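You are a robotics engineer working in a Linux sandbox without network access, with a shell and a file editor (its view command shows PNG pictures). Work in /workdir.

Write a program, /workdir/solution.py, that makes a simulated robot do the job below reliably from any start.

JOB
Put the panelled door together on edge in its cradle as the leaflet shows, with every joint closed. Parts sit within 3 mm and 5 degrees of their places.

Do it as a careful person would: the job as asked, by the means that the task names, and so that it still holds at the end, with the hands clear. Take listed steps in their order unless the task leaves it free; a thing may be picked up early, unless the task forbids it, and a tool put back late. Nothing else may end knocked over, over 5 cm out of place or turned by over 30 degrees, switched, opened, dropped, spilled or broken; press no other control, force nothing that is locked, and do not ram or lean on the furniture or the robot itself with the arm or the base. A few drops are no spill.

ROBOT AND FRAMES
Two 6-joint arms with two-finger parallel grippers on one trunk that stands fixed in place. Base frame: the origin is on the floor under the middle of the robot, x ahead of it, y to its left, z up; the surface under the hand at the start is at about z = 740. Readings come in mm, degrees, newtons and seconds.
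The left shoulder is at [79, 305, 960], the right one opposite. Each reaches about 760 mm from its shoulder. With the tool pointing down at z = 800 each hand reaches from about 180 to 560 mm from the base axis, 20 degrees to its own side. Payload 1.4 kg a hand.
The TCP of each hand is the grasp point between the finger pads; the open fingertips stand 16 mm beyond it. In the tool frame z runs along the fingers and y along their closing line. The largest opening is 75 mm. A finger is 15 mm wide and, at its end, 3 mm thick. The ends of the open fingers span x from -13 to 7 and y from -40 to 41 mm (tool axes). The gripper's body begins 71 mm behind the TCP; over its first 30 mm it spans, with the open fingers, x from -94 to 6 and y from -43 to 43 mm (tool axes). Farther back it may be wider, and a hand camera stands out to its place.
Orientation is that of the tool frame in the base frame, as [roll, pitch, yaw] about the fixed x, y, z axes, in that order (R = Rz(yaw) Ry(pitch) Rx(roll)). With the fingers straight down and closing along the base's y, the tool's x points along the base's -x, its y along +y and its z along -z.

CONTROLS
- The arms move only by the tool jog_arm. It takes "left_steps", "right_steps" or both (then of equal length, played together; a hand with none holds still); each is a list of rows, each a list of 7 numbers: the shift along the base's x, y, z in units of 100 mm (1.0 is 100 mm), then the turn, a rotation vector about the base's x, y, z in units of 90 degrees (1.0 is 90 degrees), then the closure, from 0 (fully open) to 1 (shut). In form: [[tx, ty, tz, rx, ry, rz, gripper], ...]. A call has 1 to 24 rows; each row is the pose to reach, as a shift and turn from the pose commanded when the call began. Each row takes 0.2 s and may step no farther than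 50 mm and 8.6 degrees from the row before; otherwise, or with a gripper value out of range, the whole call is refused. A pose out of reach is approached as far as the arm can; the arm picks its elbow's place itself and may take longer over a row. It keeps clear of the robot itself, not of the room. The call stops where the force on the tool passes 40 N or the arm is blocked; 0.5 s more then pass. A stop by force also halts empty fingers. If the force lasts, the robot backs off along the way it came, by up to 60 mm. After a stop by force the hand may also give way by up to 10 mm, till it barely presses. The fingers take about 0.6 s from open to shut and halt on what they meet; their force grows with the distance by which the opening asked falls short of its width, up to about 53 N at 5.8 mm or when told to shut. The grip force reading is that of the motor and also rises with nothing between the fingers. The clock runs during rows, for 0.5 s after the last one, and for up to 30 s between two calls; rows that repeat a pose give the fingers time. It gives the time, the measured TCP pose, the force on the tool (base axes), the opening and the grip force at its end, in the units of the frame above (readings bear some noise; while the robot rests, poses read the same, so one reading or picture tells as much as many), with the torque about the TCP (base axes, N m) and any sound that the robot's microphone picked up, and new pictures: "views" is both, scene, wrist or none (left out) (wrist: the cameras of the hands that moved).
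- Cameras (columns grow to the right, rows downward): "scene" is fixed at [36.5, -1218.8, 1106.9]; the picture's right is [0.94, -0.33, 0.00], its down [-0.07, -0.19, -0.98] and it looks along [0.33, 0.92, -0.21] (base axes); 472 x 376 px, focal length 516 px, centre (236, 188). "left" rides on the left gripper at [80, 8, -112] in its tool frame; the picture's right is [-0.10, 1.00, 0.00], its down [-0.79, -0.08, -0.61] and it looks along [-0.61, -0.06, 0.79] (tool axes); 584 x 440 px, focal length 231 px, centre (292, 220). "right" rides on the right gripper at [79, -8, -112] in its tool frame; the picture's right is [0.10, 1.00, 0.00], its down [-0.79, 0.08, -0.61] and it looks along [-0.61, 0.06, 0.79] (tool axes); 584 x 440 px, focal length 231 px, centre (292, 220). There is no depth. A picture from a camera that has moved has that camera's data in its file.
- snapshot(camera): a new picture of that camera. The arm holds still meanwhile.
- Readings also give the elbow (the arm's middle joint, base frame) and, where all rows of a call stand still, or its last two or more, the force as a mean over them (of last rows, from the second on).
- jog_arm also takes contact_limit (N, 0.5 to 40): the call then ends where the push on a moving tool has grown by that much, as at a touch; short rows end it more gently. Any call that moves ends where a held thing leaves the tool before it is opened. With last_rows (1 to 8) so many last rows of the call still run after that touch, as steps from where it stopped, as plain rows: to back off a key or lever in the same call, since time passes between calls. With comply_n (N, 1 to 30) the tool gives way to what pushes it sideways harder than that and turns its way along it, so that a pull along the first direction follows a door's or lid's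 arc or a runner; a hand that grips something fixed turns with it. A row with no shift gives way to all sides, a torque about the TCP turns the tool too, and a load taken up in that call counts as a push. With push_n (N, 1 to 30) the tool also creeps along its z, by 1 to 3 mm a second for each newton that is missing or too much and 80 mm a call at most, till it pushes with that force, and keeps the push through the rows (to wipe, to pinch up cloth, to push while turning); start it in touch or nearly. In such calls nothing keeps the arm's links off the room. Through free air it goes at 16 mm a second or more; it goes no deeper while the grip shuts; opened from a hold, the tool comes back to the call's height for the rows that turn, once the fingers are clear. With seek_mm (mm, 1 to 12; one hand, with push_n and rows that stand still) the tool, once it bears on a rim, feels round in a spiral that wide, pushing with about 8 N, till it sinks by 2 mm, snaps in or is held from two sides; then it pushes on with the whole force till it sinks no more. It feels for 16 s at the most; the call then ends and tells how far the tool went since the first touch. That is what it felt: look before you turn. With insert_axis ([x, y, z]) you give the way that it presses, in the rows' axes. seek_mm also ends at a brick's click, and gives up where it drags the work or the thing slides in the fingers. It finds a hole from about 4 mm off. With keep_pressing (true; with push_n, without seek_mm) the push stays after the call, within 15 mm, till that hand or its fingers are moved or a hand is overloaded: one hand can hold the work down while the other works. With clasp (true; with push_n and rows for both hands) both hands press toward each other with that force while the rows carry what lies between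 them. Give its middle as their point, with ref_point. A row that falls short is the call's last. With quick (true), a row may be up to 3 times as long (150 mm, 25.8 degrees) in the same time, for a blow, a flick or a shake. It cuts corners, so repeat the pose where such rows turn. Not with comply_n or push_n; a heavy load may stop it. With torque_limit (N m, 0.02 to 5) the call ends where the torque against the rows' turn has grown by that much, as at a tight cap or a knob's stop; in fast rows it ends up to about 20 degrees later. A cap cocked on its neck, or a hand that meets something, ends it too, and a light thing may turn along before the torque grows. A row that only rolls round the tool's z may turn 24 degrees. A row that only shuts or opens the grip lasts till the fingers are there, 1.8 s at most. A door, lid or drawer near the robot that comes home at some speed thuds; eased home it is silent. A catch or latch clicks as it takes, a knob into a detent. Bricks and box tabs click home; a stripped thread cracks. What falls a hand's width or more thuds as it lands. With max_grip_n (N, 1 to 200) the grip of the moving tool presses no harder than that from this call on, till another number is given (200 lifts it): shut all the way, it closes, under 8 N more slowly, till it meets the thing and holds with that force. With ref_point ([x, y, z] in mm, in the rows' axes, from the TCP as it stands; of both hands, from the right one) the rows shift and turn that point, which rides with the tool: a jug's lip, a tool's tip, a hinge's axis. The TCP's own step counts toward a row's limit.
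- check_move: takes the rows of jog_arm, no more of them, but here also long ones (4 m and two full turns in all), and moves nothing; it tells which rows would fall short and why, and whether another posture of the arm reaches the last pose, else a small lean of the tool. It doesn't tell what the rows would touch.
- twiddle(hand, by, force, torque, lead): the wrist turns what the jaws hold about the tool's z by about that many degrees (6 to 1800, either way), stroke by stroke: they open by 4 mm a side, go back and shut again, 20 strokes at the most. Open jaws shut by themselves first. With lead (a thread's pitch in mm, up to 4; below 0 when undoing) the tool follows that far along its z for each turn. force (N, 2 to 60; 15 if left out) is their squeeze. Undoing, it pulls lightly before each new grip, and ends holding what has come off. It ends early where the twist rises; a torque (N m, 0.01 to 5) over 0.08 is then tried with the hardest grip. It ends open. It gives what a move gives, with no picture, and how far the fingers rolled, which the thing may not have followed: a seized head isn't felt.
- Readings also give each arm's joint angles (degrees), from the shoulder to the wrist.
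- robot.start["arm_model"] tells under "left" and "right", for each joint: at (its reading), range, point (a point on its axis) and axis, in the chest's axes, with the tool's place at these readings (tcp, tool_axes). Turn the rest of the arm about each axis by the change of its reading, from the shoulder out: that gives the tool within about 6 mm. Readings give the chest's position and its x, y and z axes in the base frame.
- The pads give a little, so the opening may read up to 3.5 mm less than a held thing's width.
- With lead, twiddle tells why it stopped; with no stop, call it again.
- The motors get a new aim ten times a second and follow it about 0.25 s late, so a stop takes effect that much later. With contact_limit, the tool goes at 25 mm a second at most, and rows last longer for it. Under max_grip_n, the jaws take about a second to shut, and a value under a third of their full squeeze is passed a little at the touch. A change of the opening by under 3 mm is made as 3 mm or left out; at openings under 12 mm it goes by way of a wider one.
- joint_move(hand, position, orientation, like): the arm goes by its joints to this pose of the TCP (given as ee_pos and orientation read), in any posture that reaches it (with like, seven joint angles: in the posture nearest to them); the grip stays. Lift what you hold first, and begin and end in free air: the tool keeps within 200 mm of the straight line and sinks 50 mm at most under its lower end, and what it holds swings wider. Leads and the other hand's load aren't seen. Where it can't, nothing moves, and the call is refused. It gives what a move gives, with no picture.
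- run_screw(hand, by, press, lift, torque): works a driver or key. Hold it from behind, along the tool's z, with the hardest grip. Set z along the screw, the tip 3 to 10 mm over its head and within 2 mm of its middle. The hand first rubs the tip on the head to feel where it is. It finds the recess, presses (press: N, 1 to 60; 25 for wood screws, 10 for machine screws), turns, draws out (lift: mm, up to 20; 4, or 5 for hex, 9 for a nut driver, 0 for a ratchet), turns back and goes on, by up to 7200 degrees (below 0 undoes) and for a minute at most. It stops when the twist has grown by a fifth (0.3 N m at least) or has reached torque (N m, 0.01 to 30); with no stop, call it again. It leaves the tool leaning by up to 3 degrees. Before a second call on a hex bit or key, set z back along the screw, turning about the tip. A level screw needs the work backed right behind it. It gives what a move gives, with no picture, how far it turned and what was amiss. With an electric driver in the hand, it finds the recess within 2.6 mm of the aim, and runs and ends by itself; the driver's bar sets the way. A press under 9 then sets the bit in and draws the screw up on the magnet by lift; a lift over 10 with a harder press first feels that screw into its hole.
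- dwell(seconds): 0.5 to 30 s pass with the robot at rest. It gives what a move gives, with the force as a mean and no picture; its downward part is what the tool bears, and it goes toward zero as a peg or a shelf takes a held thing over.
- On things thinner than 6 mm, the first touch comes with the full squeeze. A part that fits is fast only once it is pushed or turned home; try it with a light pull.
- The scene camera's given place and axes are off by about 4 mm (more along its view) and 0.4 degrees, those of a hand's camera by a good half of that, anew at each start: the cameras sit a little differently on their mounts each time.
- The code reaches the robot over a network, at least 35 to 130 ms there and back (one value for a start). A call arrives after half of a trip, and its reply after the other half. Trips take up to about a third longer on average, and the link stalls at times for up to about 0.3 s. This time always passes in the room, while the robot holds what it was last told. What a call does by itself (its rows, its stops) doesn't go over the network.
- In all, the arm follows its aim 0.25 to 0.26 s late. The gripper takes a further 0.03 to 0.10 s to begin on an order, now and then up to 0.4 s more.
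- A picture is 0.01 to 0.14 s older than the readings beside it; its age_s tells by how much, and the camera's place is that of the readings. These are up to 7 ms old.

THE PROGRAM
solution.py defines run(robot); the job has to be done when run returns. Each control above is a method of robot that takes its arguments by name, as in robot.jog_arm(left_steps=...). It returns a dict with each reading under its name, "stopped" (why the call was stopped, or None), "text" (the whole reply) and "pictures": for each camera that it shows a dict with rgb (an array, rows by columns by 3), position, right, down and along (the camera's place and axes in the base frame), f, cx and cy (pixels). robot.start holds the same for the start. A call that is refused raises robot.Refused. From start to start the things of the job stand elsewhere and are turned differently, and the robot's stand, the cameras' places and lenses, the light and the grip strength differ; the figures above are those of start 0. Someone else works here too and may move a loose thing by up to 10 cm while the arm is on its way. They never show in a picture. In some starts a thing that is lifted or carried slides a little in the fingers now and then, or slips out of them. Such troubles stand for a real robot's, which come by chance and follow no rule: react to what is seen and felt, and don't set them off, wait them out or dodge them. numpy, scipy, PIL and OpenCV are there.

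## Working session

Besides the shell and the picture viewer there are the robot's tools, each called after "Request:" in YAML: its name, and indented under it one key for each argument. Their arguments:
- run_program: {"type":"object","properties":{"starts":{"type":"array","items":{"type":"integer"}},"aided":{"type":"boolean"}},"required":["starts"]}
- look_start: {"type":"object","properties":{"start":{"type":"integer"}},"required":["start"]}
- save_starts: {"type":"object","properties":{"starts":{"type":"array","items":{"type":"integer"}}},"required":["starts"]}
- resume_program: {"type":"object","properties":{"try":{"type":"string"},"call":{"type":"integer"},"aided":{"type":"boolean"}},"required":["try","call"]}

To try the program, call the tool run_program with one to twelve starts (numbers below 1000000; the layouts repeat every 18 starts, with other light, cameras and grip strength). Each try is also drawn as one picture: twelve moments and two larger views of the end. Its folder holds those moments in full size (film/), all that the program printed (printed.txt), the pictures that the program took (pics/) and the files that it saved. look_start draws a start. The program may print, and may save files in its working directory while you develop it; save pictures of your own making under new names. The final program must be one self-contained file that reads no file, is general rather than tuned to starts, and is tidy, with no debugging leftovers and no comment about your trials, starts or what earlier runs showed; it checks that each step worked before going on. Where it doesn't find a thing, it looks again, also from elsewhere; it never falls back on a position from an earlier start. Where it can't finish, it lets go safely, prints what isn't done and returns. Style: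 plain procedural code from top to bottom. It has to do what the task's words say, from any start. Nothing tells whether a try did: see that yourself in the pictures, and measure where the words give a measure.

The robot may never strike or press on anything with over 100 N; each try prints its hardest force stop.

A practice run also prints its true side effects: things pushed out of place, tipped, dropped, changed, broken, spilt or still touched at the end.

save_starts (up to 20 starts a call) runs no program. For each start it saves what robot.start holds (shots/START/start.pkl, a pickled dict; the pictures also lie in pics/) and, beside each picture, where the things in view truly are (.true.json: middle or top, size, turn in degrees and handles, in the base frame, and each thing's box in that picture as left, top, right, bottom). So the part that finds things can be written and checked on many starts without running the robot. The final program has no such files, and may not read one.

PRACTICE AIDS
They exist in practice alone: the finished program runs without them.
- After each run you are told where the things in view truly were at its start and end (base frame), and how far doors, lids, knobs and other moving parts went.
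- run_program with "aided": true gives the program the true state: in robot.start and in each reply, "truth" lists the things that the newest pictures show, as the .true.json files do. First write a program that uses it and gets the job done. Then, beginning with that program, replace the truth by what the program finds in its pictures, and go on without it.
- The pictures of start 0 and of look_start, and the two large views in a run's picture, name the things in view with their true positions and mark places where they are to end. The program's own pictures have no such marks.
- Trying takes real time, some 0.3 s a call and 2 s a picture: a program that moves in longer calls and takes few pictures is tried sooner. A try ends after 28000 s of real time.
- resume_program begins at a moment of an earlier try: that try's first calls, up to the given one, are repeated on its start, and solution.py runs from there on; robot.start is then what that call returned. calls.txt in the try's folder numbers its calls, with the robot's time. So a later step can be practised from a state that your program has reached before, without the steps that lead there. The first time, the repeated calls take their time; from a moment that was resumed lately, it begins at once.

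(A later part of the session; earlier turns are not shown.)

```bash
cd /workdir && cat src/e_lost.py src/f_grasp.py
```

```text
# ---------------------------------------------------------------- finding parts that may lie anyhow

VOXEL = 5.0
SIDES = np.array([(-0.6, 0, 0.8), (0.1, 0.65, 0.75), (0.1, -0.65, 0.75), (0.3, 0, 0.95)])


def add_clues(S, view, name):
    """Marks a view's pixels: 1 where it shows the part's wood and no known thing explains that, -2 where it doesn't."""
    v, u = np.indices(view["mask"].shape)[:, ::2, ::2]
    view["scene"] = scene_from(S, view, view["camera"])
    depth, thing, _ = cast(view["scene"], np.c_[(np.c_[u.ravel(), v.ravel()] - view["centre"]) / view["f"], np.ones(u.size)])
    stuff = np.array([model["stuff"] for model, _ in view["scene"]] + [""])[thing]
    depth, table, pale = (cv2.resize(np.float32(a).reshape(u.shape), view["mask"].shape[::-1], interpolation=cv2.INTER_NEAREST)
                          for a in (np.minimum(depth, 3000), stuff == "table", np.isin(stuff, ("ash", "beech"))))

    def core(region, size):
        return cv2.erode(np.float32(region * ~view["mask"]), np.ones((size, size), np.uint8))

    bare = table * core(view["wood"] < 0.1, 3)
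    top = cv2.fillConvexPoly(0 * table, cv2.convexHull(np.int32(np.argwhere(bare)[:, ::-1])), 1) if bare.any() else 0
    clues = core(table * top, 7) * view["wood"] - 2 * bare
    if name in PANELS and core(pale, 3).sum() > 200:
        brown = np.log(cv2.GaussianBlur(view["rgb"], (0, 0), 1.2) + 3) @ (1, -1.4, 0.4)
        brown -= np.percentile(brown[core(pale, 3) > 0], 25)
        clues = np.minimum(clues + pale, brown > 0.12) - 2 * np.maximum(pale, table - bare) * core(brown < 0.08, 3)
    view["clues"] = np.dstack([clues, depth]).astype(np.float32)


def clues_at(views, points):
    """How much the views speak for something unknown at these points."""
    total = 0
    for view in views:
        X = apply(inv(view["camera"]), points)
        values, seen = sample(view, view["clues"], X)
        total += values[..., 0] * (seen & (values[..., 1] > X[..., 2] - 5))
    return total


def inner_points(kind):
    half = np.maximum(MODELS[kind]["high"][0] - 3, 0)
    return np.stack(np.meshgrid(*map(np.linspace, -half, half, np.ceil(half / 9).astype(int) + 1)), -1).reshape(-1, 3)


def even_steps(kind):
    """Shifts and turns that each move a part's corners by about a millimetre."""
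    half = MODELS[kind]["high"][0]
    return np.r_[1, 1, 1, 50 / np.hypot(np.roll(half, 1), np.roll(half, 2))]


def rough_poses(views, kind, boxes, centre, radius):
    """Poses of a part, best first, that fill what the views leave unexplained around a place."""
    rng, inner, low = np.random.default_rng(len(views)), inner_points(kind), np.r_[centre[:2] - radius, TABLE - 1.5 * VOXEL]
    grid = low + VOXEL * np.moveaxis(np.indices((int(2 * radius / VOXEL),) * 2 + (48,)), 0, -1)
    volume = clues_at(views, grid) - (grid[..., 2] - TABLE) / 300
    some = volume > -3
    volume[some] -= 5 * np.concatenate([box_distances(boxes, part).min(-1) < -2.6 for part in np.array_split(grid[some], 99)])

    def filled(T):
        cells = np.round((apply(T, inner) - low) / VOXEL).astype(int)
        return volume.ravel()[np.ravel_multi_index(np.moveaxis(cells, -1, 0), volume.shape, "clip")].mean(-1)

    weight = np.maximum(volume.ravel() + 0.3, 0.0) ** 3 + 1e-9
    places = grid.reshape(-1, 3)[rng.choice(volume.size, 30000, p=weight / weight.sum())]
    T = pose(Rot.random(len(places), random_state=len(views)).as_matrix(), places)
    T = T[np.argsort(-filled(T))[:600]]
    for step in np.geomspace(9, 1, 18):
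        moves = step * even_steps(kind) * rng.normal(size=(8 * len(T), 6))
        moves[:len(T)] = 0
        T = T @ pose(Rot.from_rotvec(moves[:, 3:], degrees=True).as_matrix(), moves[:, :3]).reshape(8, -1, 4, 4)
        T = T[filled(T).argmax(0), np.arange(T.shape[1])]
    return T[np.argsort(-filled(T))]


def distinct(kind, poses, apart, count):
    """The first poses of a part whose corners differ by so much."""
    points, kept = np.outer(BOTH, MODELS[kind]["high"][0]), []
    for T in poses:
        alike = apply(T @ np.array(SAME_LOOK[kind]), points)
        if len(kept) < count and all(np.abs(alike - apply(other, points)).max((1, 2)).min() > apart for other in kept):
            kept.append(T)
    return kept


def fit_views(views, kind, T, reach):
    """Fits a part near a pose to the edges in several views. Gives its pose and the quality of each edge point."""
    sigma, found = reach / 3.5 * even_steps(kind), []
    for view in views:
        seen = inv(view["camera"]) @ T
        edges = visible_edges(view, [(MODELS[kind], seen)] + view["scene"], [0], 7.0)
        if len(edges["uv"]):
            found.append((*edge_profiles(view, edges, reach), edge_jacobian(view, edges) @ adjoint(seen) * sigma))
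    if not found:
        return T, np.zeros(0)
    change, _, quality = align(*(np.concatenate(a) for a in zip(*found)), np.zeros(6), reach ** 2 // 6, reach)
    return T @ twist(change * sigma), quality


def best_pose(S, views, name, centre, radius, guesses):
    """The pose in which a part best explains the views while it rests on something, and the quality of that fit."""
    kind, known = KINDS[name], fork(S)
    known.things = {other: thing for other, thing in S.things.items() if other not in S.missing | {name}}
    boxes = as_boxes(bulk(S, known.things))
    for view in views:
        add_clues(known, view, name)
    poses = guesses + distinct(kind, rough_poses(views, kind, boxes, centre, radius), 8, 50)
    for reach, count in ((14, 16), (8, 4), (4, 1)):
        found = []
        for T in poses:
            T, quality = fit_views(views, kind, T, reach)
            astray = max(abs(gap(part_balls(name, T), pose(), boxes)) - 4, 0) + 99 * (box_distances(boxes, T[:3, 3]).min() < 1)
            merit = np.sum(quality - 0.22) + 12 * clues_at(views, apply(T, inner_points(kind))).mean() - 3 * astray
            found.append((merit, quality.sum() / (len(quality) + 20), T))
        found.sort(key=lambda f: -f[0])
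        poses = distinct(kind, [T for _, _, T in found], 2, count)
        poses += [poses[0] @ flip for flip in FLIPS[1:]]
    return found[0][2], found[0][1]


def glances(S, points, near, far, sides):
    """Views of the points from these sides, as far as a hand gets there."""
    views = []
    for side in sides:
        with suppress(NoWay):
            view = go_look(S, HANDS, points, near, far, side[None])
            views.append({**view, **stuff_maps(S, view), "camera": camera_state(S, view)[0]})
    return views


def track_down(S, name):
    """Looks for a part from several sides, first around its last place, then farther, and closely at what may be it."""
    centre, kind = np.r_[where(S, name)[:2, 3], TABLE + 10], KINDS[name]
    for radius in (230, 330, 450):
        zone = centre + 0.3 * radius * np.array([(x, y, 0) for x in range(-2, 3) for y in range(-2, 3)])
        views, found = glances(S, zone, radius, radius + 170, SIDES), []
        homes = [seat(S, name)] + ([where(S, "holder") @ SLOTS[name]] if name in PANELS else [])
        for closer in (SIDES[1:3], SIDES[::3], []) if views else ():
            T, quality = best_pose(S, views, name, centre, radius, homes + found)
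            if found and np.linalg.norm((T - found[-1])[:3, 3]) < 8 and quality > POOR_FIT[kind] + 0.1:
                define(S, name, T, np.r_[1.5, 1.5, 1, 0.7 * even_steps(kind)[3:]], frame=T)
                S.missing, S.unsure = S.missing - {name}, S.unsure | ({name} - set(PANELS))
                if name in PANELS and np.linalg.norm((T - homes[1])[:3, 3]) < 7:
                    S.in_holder, S.fallen = S.in_holder | {name}, S.fallen - {name}
                return
            found.append(T)
            views += glances(S, apply(T, inner_points(kind)[::3]), 170, 300, closer)


# ---------------------------------------------------------------- choosing grasps

FLIPS = [pose(rot(180 * axis)) for axis in (0 * EZ, EZ, EY, EX)]
SAME_LOOK = {"bottom stile": FLIPS[:2], "top stile": FLIPS[:2], "rail": FLIPS[::2], "muntin": FLIPS, "panel": FLIPS}
DEPTH = {"bottom stile": 22, "top stile": 18, "rail": 18, "muntin": 18, "panel": 144}
LEAN = {"bottom stile": 16}
HANDOVER_COST = 3.0
SEATS = {"bottom stile": pose(None, (0, 0, 30)), "first rail": pose(None, (0, 122, 117)),
         "second rail": FLIPS[1] @ pose(None, (0, 122, 117)), "muntin": pose(None, (0, 0, 117)),
         "first panel": pose(None, (0, 60, 117)), "second panel": pose(None, (0, -60, 117)),
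         "top stile": pose(None, (0, 0, 204))}


def seat(S, name):
    return where(S, "cradle") @ SEATS[name]


def foot_of(name):
    """The middle of a part's lower end."""
    return MODELS[KINDS[name]]["low"].min(0) * EZ


def backed(T, distance):
    return T @ pose(None, (0, 0, -distance))


def withdrawn(kind, T):
    """Where a hand goes that has let go of a part in the door."""
    return backed(T, 28) if kind in ("rail", "muntin") else shifted(backed(T, 15), 30 * EZ)


@cache
def grasp_list(kind):
    """Tool poses in a part's frame, and how little each is liked."""
    if kind == "panel":
        found = [(tool((0, y, z), yaw, tilt), abs(y) / 40 + abs(52 - z) / 30 + abs(tilt - 20) / 80)
                 for yaw in (90, -90) for tilt in range(-90, 101, 5) for y in range(-40, 41, 10) for z in (66, 52, 36, 15)]
    elif kind in ("rail", "muntin"):
        found = [(pose(rot(yaw * EZ)) @ tool((7 - np.dot((11, 16), rot(tilt * EZ)[:2, 0]), 0, z), 0, tilt),
                  abs(z + 15) / 30 + abs(tilt - 68) / 20)
                 for yaw in (0, 180) for tilt in range(45, 101, 5) for z in range(-45, 58, 14)]
    else:
        found = [(tool((0, y, z), yaw, tilt), abs(y) / 25 + abs(tilt) / 25 + z / 20)
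                 for yaw in (90, -90) for tilt in range(-30, 81, 5) for y in range(-108, 109, 18) for z in (3, 10)]
    G, dislike = np.array([G for G, _ in found]), np.array([cost for _, cost in found])
    fits = gap(hand_balls(GRIP_WIDTH[kind] + 12), G, as_boxes([(MODELS[kind], pose())])) > 3
    return G[fits], dislike[fits]


def awkward(S, hand, T):
    """A cost for each run of tool poses that grows near the joints' limits and the stand; infinite beyond the limits."""
    Q = solve(S, hand, T)
    room, apart = leeway(Q).min(-1), gap(hand_balls(0)[:15], fk(hand, Q), as_boxes([(blocks([STAND]), pose())])).min(-1)
    return np.where(room > 2, np.maximum(18 - room, 0) ** 2 / 50 + np.maximum(20 - apart, 0) / 2, np.inf)


def clumsy(S, hand, T):
    """A cost for each tool pose that grows as the arm nears a singular posture, where it follows badly."""
    J = jacobian(hand, solve(S, hand, T), T[:, :3, 3]) * np.repeat((0.0573, 0.1), 3)[:, None]
    return (np.maximum(0.032 - np.linalg.svd(J, compute_uv=False)[:, -1], 0) / 0.01) ** 2


def crowded(T, boxes):
    """An infinite cost for each tool pose where the gripper's bulk has no room."""
    balls = hand_balls(0)
    return np.where(gap(balls[balls[:, 3] > 5], T, boxes) > 2, 0, np.inf) if len(T) else 0


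def shunned(S, name, hand, T):
    """A cost for each tool pose that is like one where this hand has failed with this part."""
    return sum(3 * np.exp(-np.linalg.norm(turn_of(T @ inv(failed)), axis=-1) / 18 - np.linalg.norm((T - failed)[..., :3, 3], axis=-1) / 80)
               for part, failer, failed in S.failures if (part, failer) == (name, hand))


def pick_poses(T):
    return np.stack([T, backed(T, 22), backed(T, 45), shifted(T, 30 * EZ)], -3)


def all_grasps(kind):
    """The grasps under each flip of the part, and how little each is liked."""
    G, dislike = grasp_list(kind)
    return np.concatenate([flip @ G for flip in SAME_LOOK[kind]]), np.tile(dislike, len(SAME_LOOK[kind]))


@cache
def odd_grasps(kind):
    """Grasps that only serve to pick up a fallen bar: from any side, and shallow ones too."""
    G, dislike = all_grasps(kind)
    G, dislike = (G[::3], dislike[::3]) if kind in STILES else (G, dislike)
    rolls = pose(np.array([rot(angle * (EY if kind in STILES else EZ)) for angle in (0, 90, 180, 270)]))
    return (np.concatenate([roll @ backed(G, less) for less in (0, 7) for roll in rolls]),
            np.concatenate([dislike + less for less in (0, 7) for _ in rolls]))


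def pick_grasps(S, name):
    lists = [all_grasps(KINDS[name])] + [odd_grasps(KINDS[name])] * (name in S.fallen - set(PANELS))
    return map(np.concatenate, zip(*lists))


def opening_for(S, name, G):
    """How far the fingers open for these grasps; less for a fallen part, which may lie near to others."""
    return np.minimum(width_in(KINDS[name], G) + (12 if name in S.fallen and not S.things[name].hand else 18), 75)


def takings(S, name, hand, poses, opening):
    """The cost of each tool pose for picking a part up, and a test of whether the hand has room for it."""
    poses, boxes, opening = pick_poses(poses), obstacles(S), np.broadcast_to(opening, len(poses))

    @cache
    def has_room(k):
        return np.all(clearance(S, hand, solve(S, hand, poses[k, :3]), hand_balls(round(opening[k])), boxes) > (0.5, 3, 6))

    cost = awkward(S, hand, poses) + shunned(S, name, hand, poses[:, 0])
    cost[np.isfinite(cost)] += crowded(poses[np.isfinite(cost), 0], boxes)
    return cost, has_room


def puttings(S, name, hand, G):
    """The cost of each grasp at the part's seat, and how far over the seat each has to let go (None: no room at all)."""
    kind, goal = KINDS[name], seat(S, name)
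    boxes, balls = obstacles(S, skip=name), hand_balls(GRIP_WIDTH[kind] + 10)
    ups = np.linspace(0, DEPTH[kind], 13 if kind == "panel" else 3)
    highest = ups[5] if kind == "panel" else 0

    @cache
    def height(k):
        T = shifted(goal @ G[k], ups[:, None] * EZ)
        Q = solve(S, hand, np.array([*T, *withdrawn(kind, T)]))
        going, leaving = ((leeway(Q) > 2) & (clearance(S, hand, Q, balls, boxes) > 5)).reshape(2, -1)
        return next((up for n, up in enumerate(ups) if up <= highest and going[n:].all() and leaving[n]), None)

    entry = turned(shifted(goal, (DEPTH[kind] + 10) * EZ), -LEAN.get(kind, 0) * EY, apply(goal, foot_of(name)) + DEPTH[kind] * EZ)
    poses = np.stack([shifted(goal, highest * EZ) @ G, shifted(goal, (DEPTH[kind] + 6) * EZ) @ G, shifted(entry, 18 * EZ) @ G], 1)
    cost = awkward(S, hand, poses) + shunned(S, name, hand, goal @ G)
    some = np.isfinite(cost)
    cost[some] += clumsy(S, hand, poses[some, 1]) + crowded(poses[some, 0], boxes)
    return cost, height


def cheapest(cost, test, count):
    """Indices of the lowest costs that pass the test."""
    order = (np.unravel_index(k, cost.shape) for k in np.argsort(cost, None)[:min(500, np.isfinite(cost).sum())])
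    return list(islice((index for index in order if test(*index)), count))


def stage(cost, hand, grasp, flip=pose(), height=0.0, place=None, then=None):
    """A hand's hold on a part. Either the part is passed on at a place, or it is flipped and let go at a height."""
    return SimpleNamespace(cost=cost, hand=hand, grasp=grasp, flip=flip, height=height, place=place, then=then)


@cache
def meeting_places():
    points = np.random.default_rng(0).uniform((230, -120, 950), (470, 120, 1270), (5000, 3))
    return pose(Rot.random(len(points), random_state=0).as_matrix(), points)


def passes(S, name, gives, gets, count):
    """The best ways to pass a part on, from one of the first holds to one of the second."""
    if not gives or not gets:
        return []
    giver, getter, places, kind = gives[0].hand, gets[0].hand, meeting_places(), KINDS[name]
    gives = gives[::len(gives) // 60 + 1]

    def strained(hold):
        room = np.minimum(*(leeway(ik(hold.hand, places @ backed(hold.grasp, distance))) for distance in (0, 60)))
        cost = hold.cost + shunned(S, name, hold.hand, places @ hold.grasp)
        return cost + np.where(room > 9, np.maximum(32 - room, 0) ** 2 / 250, np.inf)

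    exposed = (places[:, 2, 3] - 950) / 300 + np.maximum(S.front + 10 - places[:, 0, 3], 0) / 20
    giving = np.array([strained(give) + exposed for give in gives])
    getting = np.array([strained(get) for get in gets])
    balls, boxes = hand_balls(GRIP_WIDTH[kind] + 18), obstacles(S, skip=name)
    bodies = [(gripper_body(min(width_in(kind, give.grasp) + 18, 75)), give.grasp) for give in gives]
    apart = np.array([gap(balls, np.array([get.grasp for get in gets]), as_boxes([body])) for body in bodies])
    place = np.array([(costs + getting).argmin(1) for costs in giving])
    cost = np.take_along_axis(giving, place, 1) + getting[np.arange(len(gets)), place]
    cost += HANDOVER_COST + np.where(apart > 6, np.maximum(22 - apart, 0) / 8, np.inf)

    def has_space(i, j):
        Q, R = (solve(S, hold.hand, np.array([backed(places[place[i, j]] @ hold.grasp, d) for d in (0, 30, 60)]))
                for hold in (gives[i], gets[j]))
        return (min(leeway(Q).min(), leeway(R).min()) > 5
                and clearance(S, giver, Q, np.vstack([balls, part_balls(name, inv(gives[i].grasp))]), boxes).min() > 30
                and clearance(S, getter, R, balls, boxes).min() > 30
                and clearance(S, getter, R, balls, as_boxes(arm_bodies(S, giver, Q[0])[1:])).min() > 30
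                and clearance(S, giver, Q, balls, as_boxes(arm_bodies(S, getter, R[0])[1:])).min() > 30)

    cost[cost > cost.min(1, keepdims=True) + (np.inf if count == 1 else 1e-6)] = np.inf
    return [stage(cost[i, j], giver, gives[i].grasp, place=places[place[i, j]], then=gets[j])
            for i, j in cheapest(cost, has_space, count)]


def plan_part(S, name):
    """The first hold of the best way to bring a part to its seat, in one hand or passed on once or twice."""
    kind, holder = KINDS[name], S.things[name].hand
    flips = SAME_LOOK[kind]
    G, dislike = grasp_list(kind)
    first, first_dislike = (grip_of(S, name)[None], np.zeros(1)) if holder else pick_grasps(S, name)
    plans, takes, puts, proper = [], {}, {}, width_in(kind, first[0]) == GRIP_WIDTH[kind]
    for hand in HANDS:
        put_cost, height = puttings(S, name, hand, G)
        puts[hand] = sorted((stage(put_cost[k] + dislike[k] + height(k) / 25, hand, flip @ G[k], flip, height(k))
                             for k, in cheapest(put_cost + dislike, lambda k: height(k) is not None, 60) for flip in flips),
                            key=lambda put: put.cost)[:100]
        if holder:
            takes[hand] = [stage(0.0, hand, first[0])] * (hand == holder)
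            put_cost, height = puttings(S, name, hand, inv(np.array(flips)) @ first[0])
            plans += [stage(put_cost[k] + height(k) / 25, hand, first[0], flips[k], height(k))
                      for k, in cheapest(put_cost, lambda k: hand == holder and proper and height(k) is not None, 4)]
            continue
        take_cost, has_room = takings(S, name, hand, where(S, name) @ first, opening_for(S, name, first))
        takes[hand] = [stage(take_cost[k] + first_dislike[k] / 4, hand, first[k]) for k, in cheapest(take_cost, has_room, 120)]
        cost = (take_cost + first_dislike)[:len(flips) * len(G)].reshape(len(flips), -1) + put_cost
        plans += [stage(cost[f, k] + height(k) / 25, hand, flips[f] @ G[k], flips[f], height(k))
                  for f, k in cheapest(cost, lambda f, k: height(k) is not None and has_room(f * len(G) + k), 12)]
    if min((plan.cost for plan in plans), default=np.inf) > HANDOVER_COST + 1:
        plans += [plan for hand in HANDS for plan in passes(S, name, takes[hand], puts[OTHER[hand]], 1)]
    if not plans:
        for hand in HANDS:
            middle = [stage(cost / 4, OTHER[hand], grasp) for grasp, cost in zip(*all_grasps(kind))]
            middle = [middle[k] for k in np.random.default_rng(0).permutation(len(middle))[:240]]
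            onward = [plan for k in range(0, 240, 48) for plan in passes(S, name, middle[k:k + 48], puts[hand] if takes[hand] else [], 12)]
            plans += passes(S, name, takes[hand], onward, 1)
    return min(plans, key=lambda plan: plan.cost, default=None)
```

```bash
cd /workdir && sed -n 1,370p src/g_work.py
```

```text
# ---------------------------------------------------------------- taking parts

def reach_for(S, name, hand, G, opening):
    """Brings open fingers to the pose G on a part. Tells whether the part was still in its place."""
    planned = where(S, name)
    set_fingers(S, hand, opening)
    travel(S, hand, solve(S, hand, backed(planned @ G, 45)))
    for distance in (22, 0):
        view = look(S, hand)
        check_length(S, view, name)
        if name in S.in_holder and name in view["lost"]:
            S.missing = S.missing | S.in_holder | {"holder"}
        if name in S.missing or np.linalg.norm((where(S, name) - planned)[:3, 3]) > 14:
            return False
        settle(S, hand, backed(where(S, name) @ G, distance), 1.5)
    return True


def close_on(S, name, hand, G):
    """Shuts a hand on a part. Tells whether the part now lies between its pads; if not, the hand has withdrawn."""
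    width, opening = width_in(KINDS[name], G), S.arms[hand].width
    set_fingers(S, hand, 0)
    if name in RAILS and abs(S.arms[hand].width - GRIP_WIDTH["muntin"] + 0.6) < 1.2 and not S.things[name].hand and "muntin" not in S.done:
        swap(S, name, "muntin")
        S.unsure = S.unsure | {name}
    if name in S.unsure or not width - (7.5 if name in PANELS else 5.5) < S.arms[hand].width < width + 2.5:
        set_fingers(S, hand, opening)
        glide(S, hand, backed(hand_pose(S, hand), 45))
        return False
    T = hand_pose(S, hand)
    off = inv(T) @ where(S, name) @ G
    off = twist(np.r_[off[:3, 3], turn_of(off)] * (1, 0, 1, 0, 1, 0))
    define(S, name, T @ off @ inv(G), (2.5, 0.4, 2.5, 1, 1.5, 0.7), hand_state(S, hand)[1], hand, T)
    S.arms[hand].holds, S.in_holder = name, S.in_holder - {name}
    return True


def take(S, name, hand, G):
    """Grasps a part. Tells whether that has worked."""
    S.failures.append((name, hand, where(S, name) @ G))
    if reach_for(S, name, hand, G, opening_for(S, name, G)) and close_on(S, name, hand, G):
        S.failures.pop()
    return S.arms[hand].holds == name


def turn_round(S, name):
    """Turns a part that can't be taken as it lies, by pinching it askew. A panel turns its holder along."""
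    things = S.in_holder | {"holder"} if name in S.in_holder else {name}
    so_far, opening = S.holder_turn * (name in PANELS), GRIP_WIDTH[KINDS[name]] + 30
    before, options = where(S, min(things, key=len)), []
    G, dislike = all_grasps(KINDS[name])
    for angle in np.array([-24, -16, -8, 8, 16, 24]) - so_far:
        trial, cost = fork(S), abs(angle + so_far) / 8
        for thing in things:
            define(trial, thing, turned(where(S, thing), angle * EZ, where(S, name)[:3, 3]), 0.1)
        if name not in PANELS and gap(part_balls(name, where(trial, name)), pose(None, 5 * EZ), obstacles(S, skip=name)) < 3:
            continue
        for part in sorted(things - {"holder"}):
            plan = plan_part(trial, part)
            cost += plan.cost if plan else np.inf if part == name else 30
            define(trial, part, seat(S, part), 0.1)
        poses = where(S, name) @ G
        poses[:, :3, :3] = rot(angle * EZ) @ poses[:, :3, :3]
        for hand in HANDS if np.isfinite(cost) and 4 < abs(angle) < 30 else ():
            take_cost, has_room = takings(S, name, hand, poses, opening)
            take_cost += np.linalg.norm((poses - where(S, name))[:, :2, 3], axis=1) / 20
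            options += [(cost + take_cost[k], hand, poses[k], angle) for k, in cheapest(take_cost + dislike, has_room, 1)]
    if not options:
        raise Trouble(f"no hand can bring the {name} to its place")
    _, hand, T, angle = min(options, key=lambda option: option[0])
    park(S, OTHER[hand])
    if reach_for(S, name, hand, inv(where(S, name)) @ T, opening):
        for less in (8, 14, 20, 26, 32, 38, 75, 12):
            set_fingers(S, hand, opening - less)
        for thing in things:
            define(S, thing, turned(where(S, thing), angle * EZ, T[:3, 3]), (5, 5, 0.2, 0.2, 0.2, 4))
        S.missing, S.holder_turn = S.missing | things, S.holder_turn + angle * (name in PANELS)
        glide(S, hand, backed(hand_pose(S, hand), 45))
        find_missing(S)
        if name in PANELS:
            S.holder_turn += turn_of(where(S, "holder") @ inv(before))[2] - angle


def free_panel(S, name, hand):
    """Draws a panel out of its slot, or leaves it there again if the holder comes along. Tells whether it is out."""
    low, holder = hand_pose(S, hand), where(S, "holder")
    leant = turned(low, -1.5 * np.sign(SLOTS[name][0, 3]) * holder[:3, 1], apply(where(S, name), foot_of(name)))
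    move(S, hand, postures(S, hand, [shifted(leant, up * EZ) for up in (0, 0, 8, 16, 26, 36)]))
    settle(S, hand, shifted(leant, 34 * EZ), 4)
    loosen(S, "holder", (2, 2, 0, 0, 0, 1.5))
    with suppress(NoWay):
        view = go_look(S, [OTHER[hand]], corners(S, "holder"), 180, 480)
        refit(S, view, "holder", pose(None, np.outer((12, 22, 32), EZ)), (3, 3, 3, 2, 3, 2))
    park(S, OTHER[hand])
    if where(S, "holder")[2, 3] < TABLE + 8:
        return True
    define(S, "holder", holder, (5, 5, 0.2, 0.2, 0.2, 4))
    slide(S, name, low @ inv(grip_of(S, name)), -3 * EZ, 8)
    slotted = hand_pose(S, hand)[2, 3] < low[2, 3] + 8
    if slotted:
        let_go(S, name)
        S.in_holder = S.in_holder | {name}
    else:
        settle(S, hand, shifted(low, 45 * EZ), 4)
    S.missing = S.missing | S.in_holder | {"holder"}
    return not slotted


# ---------------------------------------------------------------- taking parts that have fallen

SCOOP_OPENING = 55


def laid(name, T):
    """The pose in which a part comes to lie on the bare table."""
    half = MODELS[KINDS[name]]["high"].max(0)
    k = np.argmax(np.abs(T[2, :3]) * (half < 20))
    R = Rot.align_vectors([EZ], [T[:3, k] * np.sign(T[2, k])])[0].as_matrix()
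    return pose(R @ T[:3, :3], (*T[:2, 3], TABLE + half[k]))


def touches(S, points):
    """Poses of a hand in which the lowest corner of its shut fingertips is at one of the points."""
    rng = np.random.default_rng(len(S.failures))
    R = Rot.from_euler("ZYZ", rng.uniform((-180, 115, -180), (180, 180, 180), (3000, 3)), degrees=True).as_matrix()
    tips = FINGERTIPS - np.clip(4 * R[:, 2], -1, 1) * (6, 2, 0)
    return pose(R, rng.choice(points, len(R)) - (R @ tips[..., None])[..., 0])


@cache
def scoop_paths(length, slope):
    """Turns that raise a panel from this slope, and tool poses that do it, in a level frame at its far edge."""
    level = [tool((14 - length, aside * (200 - length), 3), 0, 90, roll) @ pose(rot(skew * EY))
             for roll in (90, -90) for skew in range(-40, 41, 10) for aside in (-0.36, 0, 0.36)]
    x, _, z = rot(slope * EY) @ (-length, 0, 0)
    low, turns, paths = max(z - 10, 5.5), [], []
    for end in np.maximum((30, 40, 50, 60), slope + 10):
        for T in pose(rot(end * EY)) @ np.array(level):
            tip = apply(T, FINGERTIPS - np.sign(T[2, 1]) * SCOOP_OPENING / 2 * EY)
            spots = np.array([(x - 15, tip[1], low + 37), (x - 12, tip[1], low), (x + 12, tip[1], low), tip, tip + 40 * EZ])
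            turns.append(pose(rot((end - slope) * EY)))
            paths.append(shifted(T, spots - tip))
    return np.array(turns), np.array(paths)


def roomy(S, hand, runs, cost, opening, boxes, margins, count):
    """Indices of the cheapest runs of tool poses that keep these margins from the boxes."""
    def has_room(k):
        return np.all(clearance(S, hand, solve(S, hand, runs[k]), hand_balls(opening), boxes) > margins)

    return [k for k, in cheapest(cost, has_room, count)]


def side_by_side(S, hand, path, touch):
    """Whether a hand can scoop along a path while the other one is at the pose touch."""
    Q, R = solve(S, hand, path[1:4]), solve(S, OTHER[hand], touch)
    scooper, helper = arm_bodies(S, hand, Q[0]) + arm_bodies(S, hand, Q[2]), arm_bodies(S, OTHER[hand], R[0])
    return (clearance(S, OTHER[hand], R, hand_balls(0), as_boxes(scooper)).min() > 20
            and clearance(S, hand, Q, hand_balls(SCOOP_OPENING), as_boxes(helper)).min() > 20)


def scoops(S, name):
    """Ways to take a panel that lies about flat: one hand presses on its far tongue, the other gets under the near one."""
    T, boxes, shut = where(S, name), obstacles(S, skip=name, berth=8), hand_balls(0)
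    normal = T[:3, 0] * np.sign(T[2, 0])
    for edge in (50 * EY, -50 * EY, 75 * EZ, -75 * EZ) if name in PANELS else ():
        length, way = 2 * np.abs(edge).sum(), T[:3, :3] @ np.sign(edge)
        along, slope = np.cross(normal, way), -np.degrees(np.arcsin(way[2]))
        if abs(along[2]) > 0.2 or not -3 < slope < 50:
            continue
        F = pose(rot(-slope * along) @ np.array([way, along, normal]).T, apply(T, edge) - 3 * normal)
        turns, paths = (F @ poses for poses in scoop_paths(length, round(slope)))
        presses = touches(S, apply(T, edge) + 3 * normal - 6 * way + np.outer((-0.3, 0, 0.3), (200 - length) * along))
        raised, presses = turns @ inv(F) @ T, presses[presses[:, :3, 2] @ way < 0.2]
        presses = np.stack([presses, backed(presses, 45)], 1)
        path_cost, press_cost = (np.abs((poses[:, 0, :3, 3] - F[:3, 3]) @ along) / 40 for poses in (paths, presses))
        path_cost += 3 * np.abs(paths[:, 0, :3, 2] @ along) - 3 * paths[:, 0, 2, 2]
        press_cost += presses[:, 0, :3, 2] @ (2 * way + 3 * EZ)
        for hand, helper in OTHER.items():
            cost = path_cost + awkward(S, hand, paths) + shunned(S, name, hand, paths[:, 3])
            help_cost = press_cost + awkward(S, helper, presses) + shunned(S, name, helper, presses[:, 0])
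            some_paths = roomy(S, hand, paths, cost, SCOOP_OPENING, boxes, (10, 0, 0, 5, 5), 12)
            some_presses = roomy(S, helper, presses, help_cost, 0, boxes, 1, 60 * bool(some_paths))
            for k in some_paths:
                panel = as_boxes([(MODELS["panel"], raised[k])])
                fitting = (j for j in some_presses if gap(shut[shut[:, 2] < 0], presses[j, 0], panel) > 3
                           and side_by_side(S, hand, paths[k], presses[j]))
                for j in islice(fitting, 1):
                    yield cost[k] + help_cost[j], hand, *(inv(T) @ P for P in (paths[k], presses[j, 0], F, raised[k]))


def scoop(S, name):
    """Takes a panel that lies about flat. Tells whether there was a way to try."""
    best = min(scoops(S, name), key=lambda option: option[0], default=None)
    if best is None:
        return False
    _, hand, path, touch, edge, raised = best
    helper, T = OTHER[hand], where(S, name)
    S.failures += [(name, hand, T @ path[3]), (name, helper, T @ touch)]
    park(S, helper)
    set_fingers(S, hand, SCOOP_OPENING)
    travel(S, hand, solve(S, hand, T @ path[0]))
    look(S, hand)
    if name in S.missing or not reach_for(S, name, helper, backed(touch, 5), 0):
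        return True
    T = where(S, name)
    path, touch, pivot, raised = (T @ P for P in (path, touch, edge @ pose(None, -18 * EX), raised))
    bear(S, helper, [touch] * 4, -10 * EZ, apply(touch, FINGERTIPS))
    tipped = turned(T, 7 * pivot[:3, 1] * (corners(S, name)[:, 2].max() < TABLE + 20), pivot[:3, 3])
    define(S, name, tipped, (2, 2, 0.3, 0.3, 3, 1), thing_state(S, name)[1], frame=pivot)
    look(S, hand)
    if np.ptp(corners(S, name)[:, 2]) > 15:
        settle(S, hand, path[1], 1.5)
        glide(S, hand, path[2], 4)
        glide(S, hand, path[3], 5)
        settle(S, hand, path[3], 4)
        define(S, name, raised, 1.0)
        close_on(S, name, hand, inv(raised) @ path[3])
    bear(S, helper, [hand_pose(S, helper)], 2 * EZ, apply(touch, FINGERTIPS))
    glide(S, helper, backed(hand_pose(S, helper), 50))
    set_fingers(S, helper, 45)
    if S.arms[hand].holds:
        glide(S, hand, shifted(hand_pose(S, hand), 40 * EZ))
        loosen(S, name, (3, 0.1, 4, 0.3, 4, 0.3), hand_pose(S, hand))
        look(S, helper)
    else:
        lose(S, name)
    park(S, helper)
    return True


def can_take(S, name):
    G, _ = pick_grasps(S, name)
    for hand in HANDS:
        cost, has_room = takings(S, name, hand, where(S, name) @ G, opening_for(S, name, G) + 8)
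        if cheapest(np.where(cost < 3, cost, np.inf), has_room, 1):
            return True
    return any(scoops(S, name))


def drag_ways(S, name, tips):
    """Hands, tool poses and shifts, shortest first, that drag a part over the table to where it can be taken."""
    T, boxes, starts = where(S, name), obstacles(S, skip=name), touches(S, [tips])
    for way in [length * rot(angle * EZ) @ EX for length in (45, 80, 120, 170, 230) for angle in range(0, 360, 20)]:
        path, trial = np.linspace(0, way, 9), fork(S)
        room = gap(part_balls(name, T), pose(None, path + 4 * EZ), boxes)
        define(trial, name, laid(name, shifted(T, way)), 0.1)
        if (room.min() < min(room[0] - 1, 2) or gap(part_balls(name, where(trial, name)), pose(None, 8 * EZ), boxes) < 6
                or (T[:3, 3] + way)[0] < min(S.front + 40, T[0, 3]) or not can_take(trial, name)):
            continue
        poses = shifted(starts[:, None], np.vstack([path[::2] + 10 * EZ, 45 * EZ, way + 45 * EZ]))
        cost = np.array([awkward(S, hand, poses) + shunned(S, name, hand, starts) + 4 * starts[:, 2, 2] for hand in HANDS])
        for h, k in cheapest(cost, lambda h, k: clearance(S, HANDS[h], solve(S, HANDS[h], poses[k]), hand_balls(0), boxes).min() > 6, 1):
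            yield HANDS[h], starts[k], way


def drag(S, name):
    """Drags a fallen part to a better place, with the shut fingertips pressed on its top. Tells whether there is one."""
    T = where(S, name)
    tips = T[:3, 3] + EZ * min(MODELS[KINDS[name]]["high"][-1 if name in PANELS else 0] / (np.abs(T[2, :3]) + 1e-6))
    for hand, start, way in drag_ways(S, name, tips):
        S.failures.append((name, hand, start))
        park(S, OTHER[hand])
        set_fingers(S, hand, 0)
        travel(S, hand, solve(S, hand, shifted(start, 45 * EZ)))
        look(S, hand)
        start = shifted(start, (where(S, name) - T)[:3, 3])
        settle(S, hand, shifted(start, 12 * EZ), 2)
        path = np.linspace(0, way, int(np.linalg.norm(way) / 20) + 2)
        for k, shift in enumerate(path):
            force = -5 * EZ + 3 * way / np.linalg.norm(way) * (k > 0)
            bear(S, hand, line(hand_pose(S, hand), shifted(start, shift), 8), force, apply(hand_pose(S, hand), FINGERTIPS))
        define(S, name, shifted(T, way), 1.0)
        lose(S, name)
        bear(S, hand, [hand_pose(S, hand)], 2 * EZ, tips + way)
        glide(S, hand, shifted(hand_pose(S, hand), 70 * EZ))
        set_fingers(S, hand, 75)
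        return True
    return False


def fetch(S, name):
    """Picks a part up, unless a hand has it already. Gives the plan for it."""
    for _ in range(10):
        if not any(arm.holds for arm in S.arms.values()):
            sort_sticks(S)
        plan, in_holder = plan_part(S, name), name in S.in_holder
        if S.things[name].hand:
            if plan is None:
                raise Trouble(f"no hand can bring the {name} to its place")
            return plan
        if plan is None:
            if name not in S.fallen or not (scoop(S, name) or drag(S, name)):
                turn_round(S, name)
            continue
        park(S, OTHER[plan.hand])
        if in_holder:
            loosen(S, "holder", (1.5, 1.5, 0, 0, 0, 0.7))
        if not take(S, name, plan.hand, plan.grasp):
            continue
        if not in_holder:
            glide(S, plan.hand, shifted(hand_pose(S, plan.hand), 34 * EZ))
        if not in_holder or free_panel(S, name, plan.hand):
            look(S, plan.hand)
            return plan
    raise Trouble(f"I can't get hold of the {name}")


def hand_over(S, name, plan):
    giver, taker = plan.hand, plan.then.hand
    S.failures.append((name, giver, plan.place @ grip_of(S, name)))
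    travel(S, giver, solve(S, giver, plan.place @ grip_of(S, name)))
    S.failures.pop()
    if name in PANELS:
        loosen(S, name, (2, 0.1, 2, 0.3, 2, 0.3), hand_pose(S, giver))
        with suppress(NoWay):
            go_look(S, [taker], corners(S, name), 190, 330, np.outer(BOTH, where(S, name)[:3, 0]))
    if not take(S, name, taker, plan.then.grasp):
        raise Trouble(f"the {taker} hand didn't get the {name}")
    S.arms[giver].holds = None
    set_fingers(S, giver, S.arms[giver].width + 18)
    glide(S, giver, backed(hand_pose(S, giver), 55))
    look(S, giver)
    park(S, giver)


# ---------------------------------------------------------------- mating parts

UNDER = {"first panel": ("first rail", "muntin"), "second panel": ("muntin", "second rail"), "top stile": RAILS}
PLAY_OF_FRAME = 12.0
TILT = 2.5


def offset(S, name, point):
    """How far a point of a part is from its place, in the door's axes."""
    return where(S, "cradle")[:3, :3].T @ (apply(where(S, name), point) - apply(seat(S, name), point))


def raised(S, name, up, aside=(0, 0)):
    return shifted(seat(S, name), where(S, "cradle")[:3, :3] @ (*aside, up))


def leaning(goal, pivot, shift, lean):
    """A part's pose, turned about its pivot and shifted from its goal, both in the goal's axes."""
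    return goal @ pose(rot(lean), np.add(pivot, shift)) @ pose(None, -np.asarray(pivot, float))


def place(S, name, T, within=1.0, point=(0, 0, 0)):
    """Brings a held part through free air to a pose."""
    grip = grip_of(S, name)
    settle(S, S.things[name].hand, T @ grip, within, apply(inv(grip), point))


def press(S, name, poses, force, point):
    """Leads a held part through poses while it pushes with a force at one of its points."""
    bear(S, S.things[name].hand, np.array(poses) @ grip_of(S, name), force, apply(where(S, name), point))


def slide(S, name, T, force=(0, 0, 0), steps=4, point=(0, 0, 0)):
    press(S, name, [between(where(S, name), T, min(k / steps, 1)) for k in range(1, steps + 3)], force, point)


def creep(S, name, goal, push, point, floor=-np.inf):
    """Leads a part over its mates in short steps, pushing down at a point, and onward as hard as it takes.

    It ends where the point is level with its goal or is held back, or where the part has sunk to the floor."""
    way = (apply(goal, point) - apply(where(S, name), point)) * (1, 1, 0)
    way, onward = way / np.linalg.norm(way), 0.6 * (np.linalg.norm(way) > 6)
```

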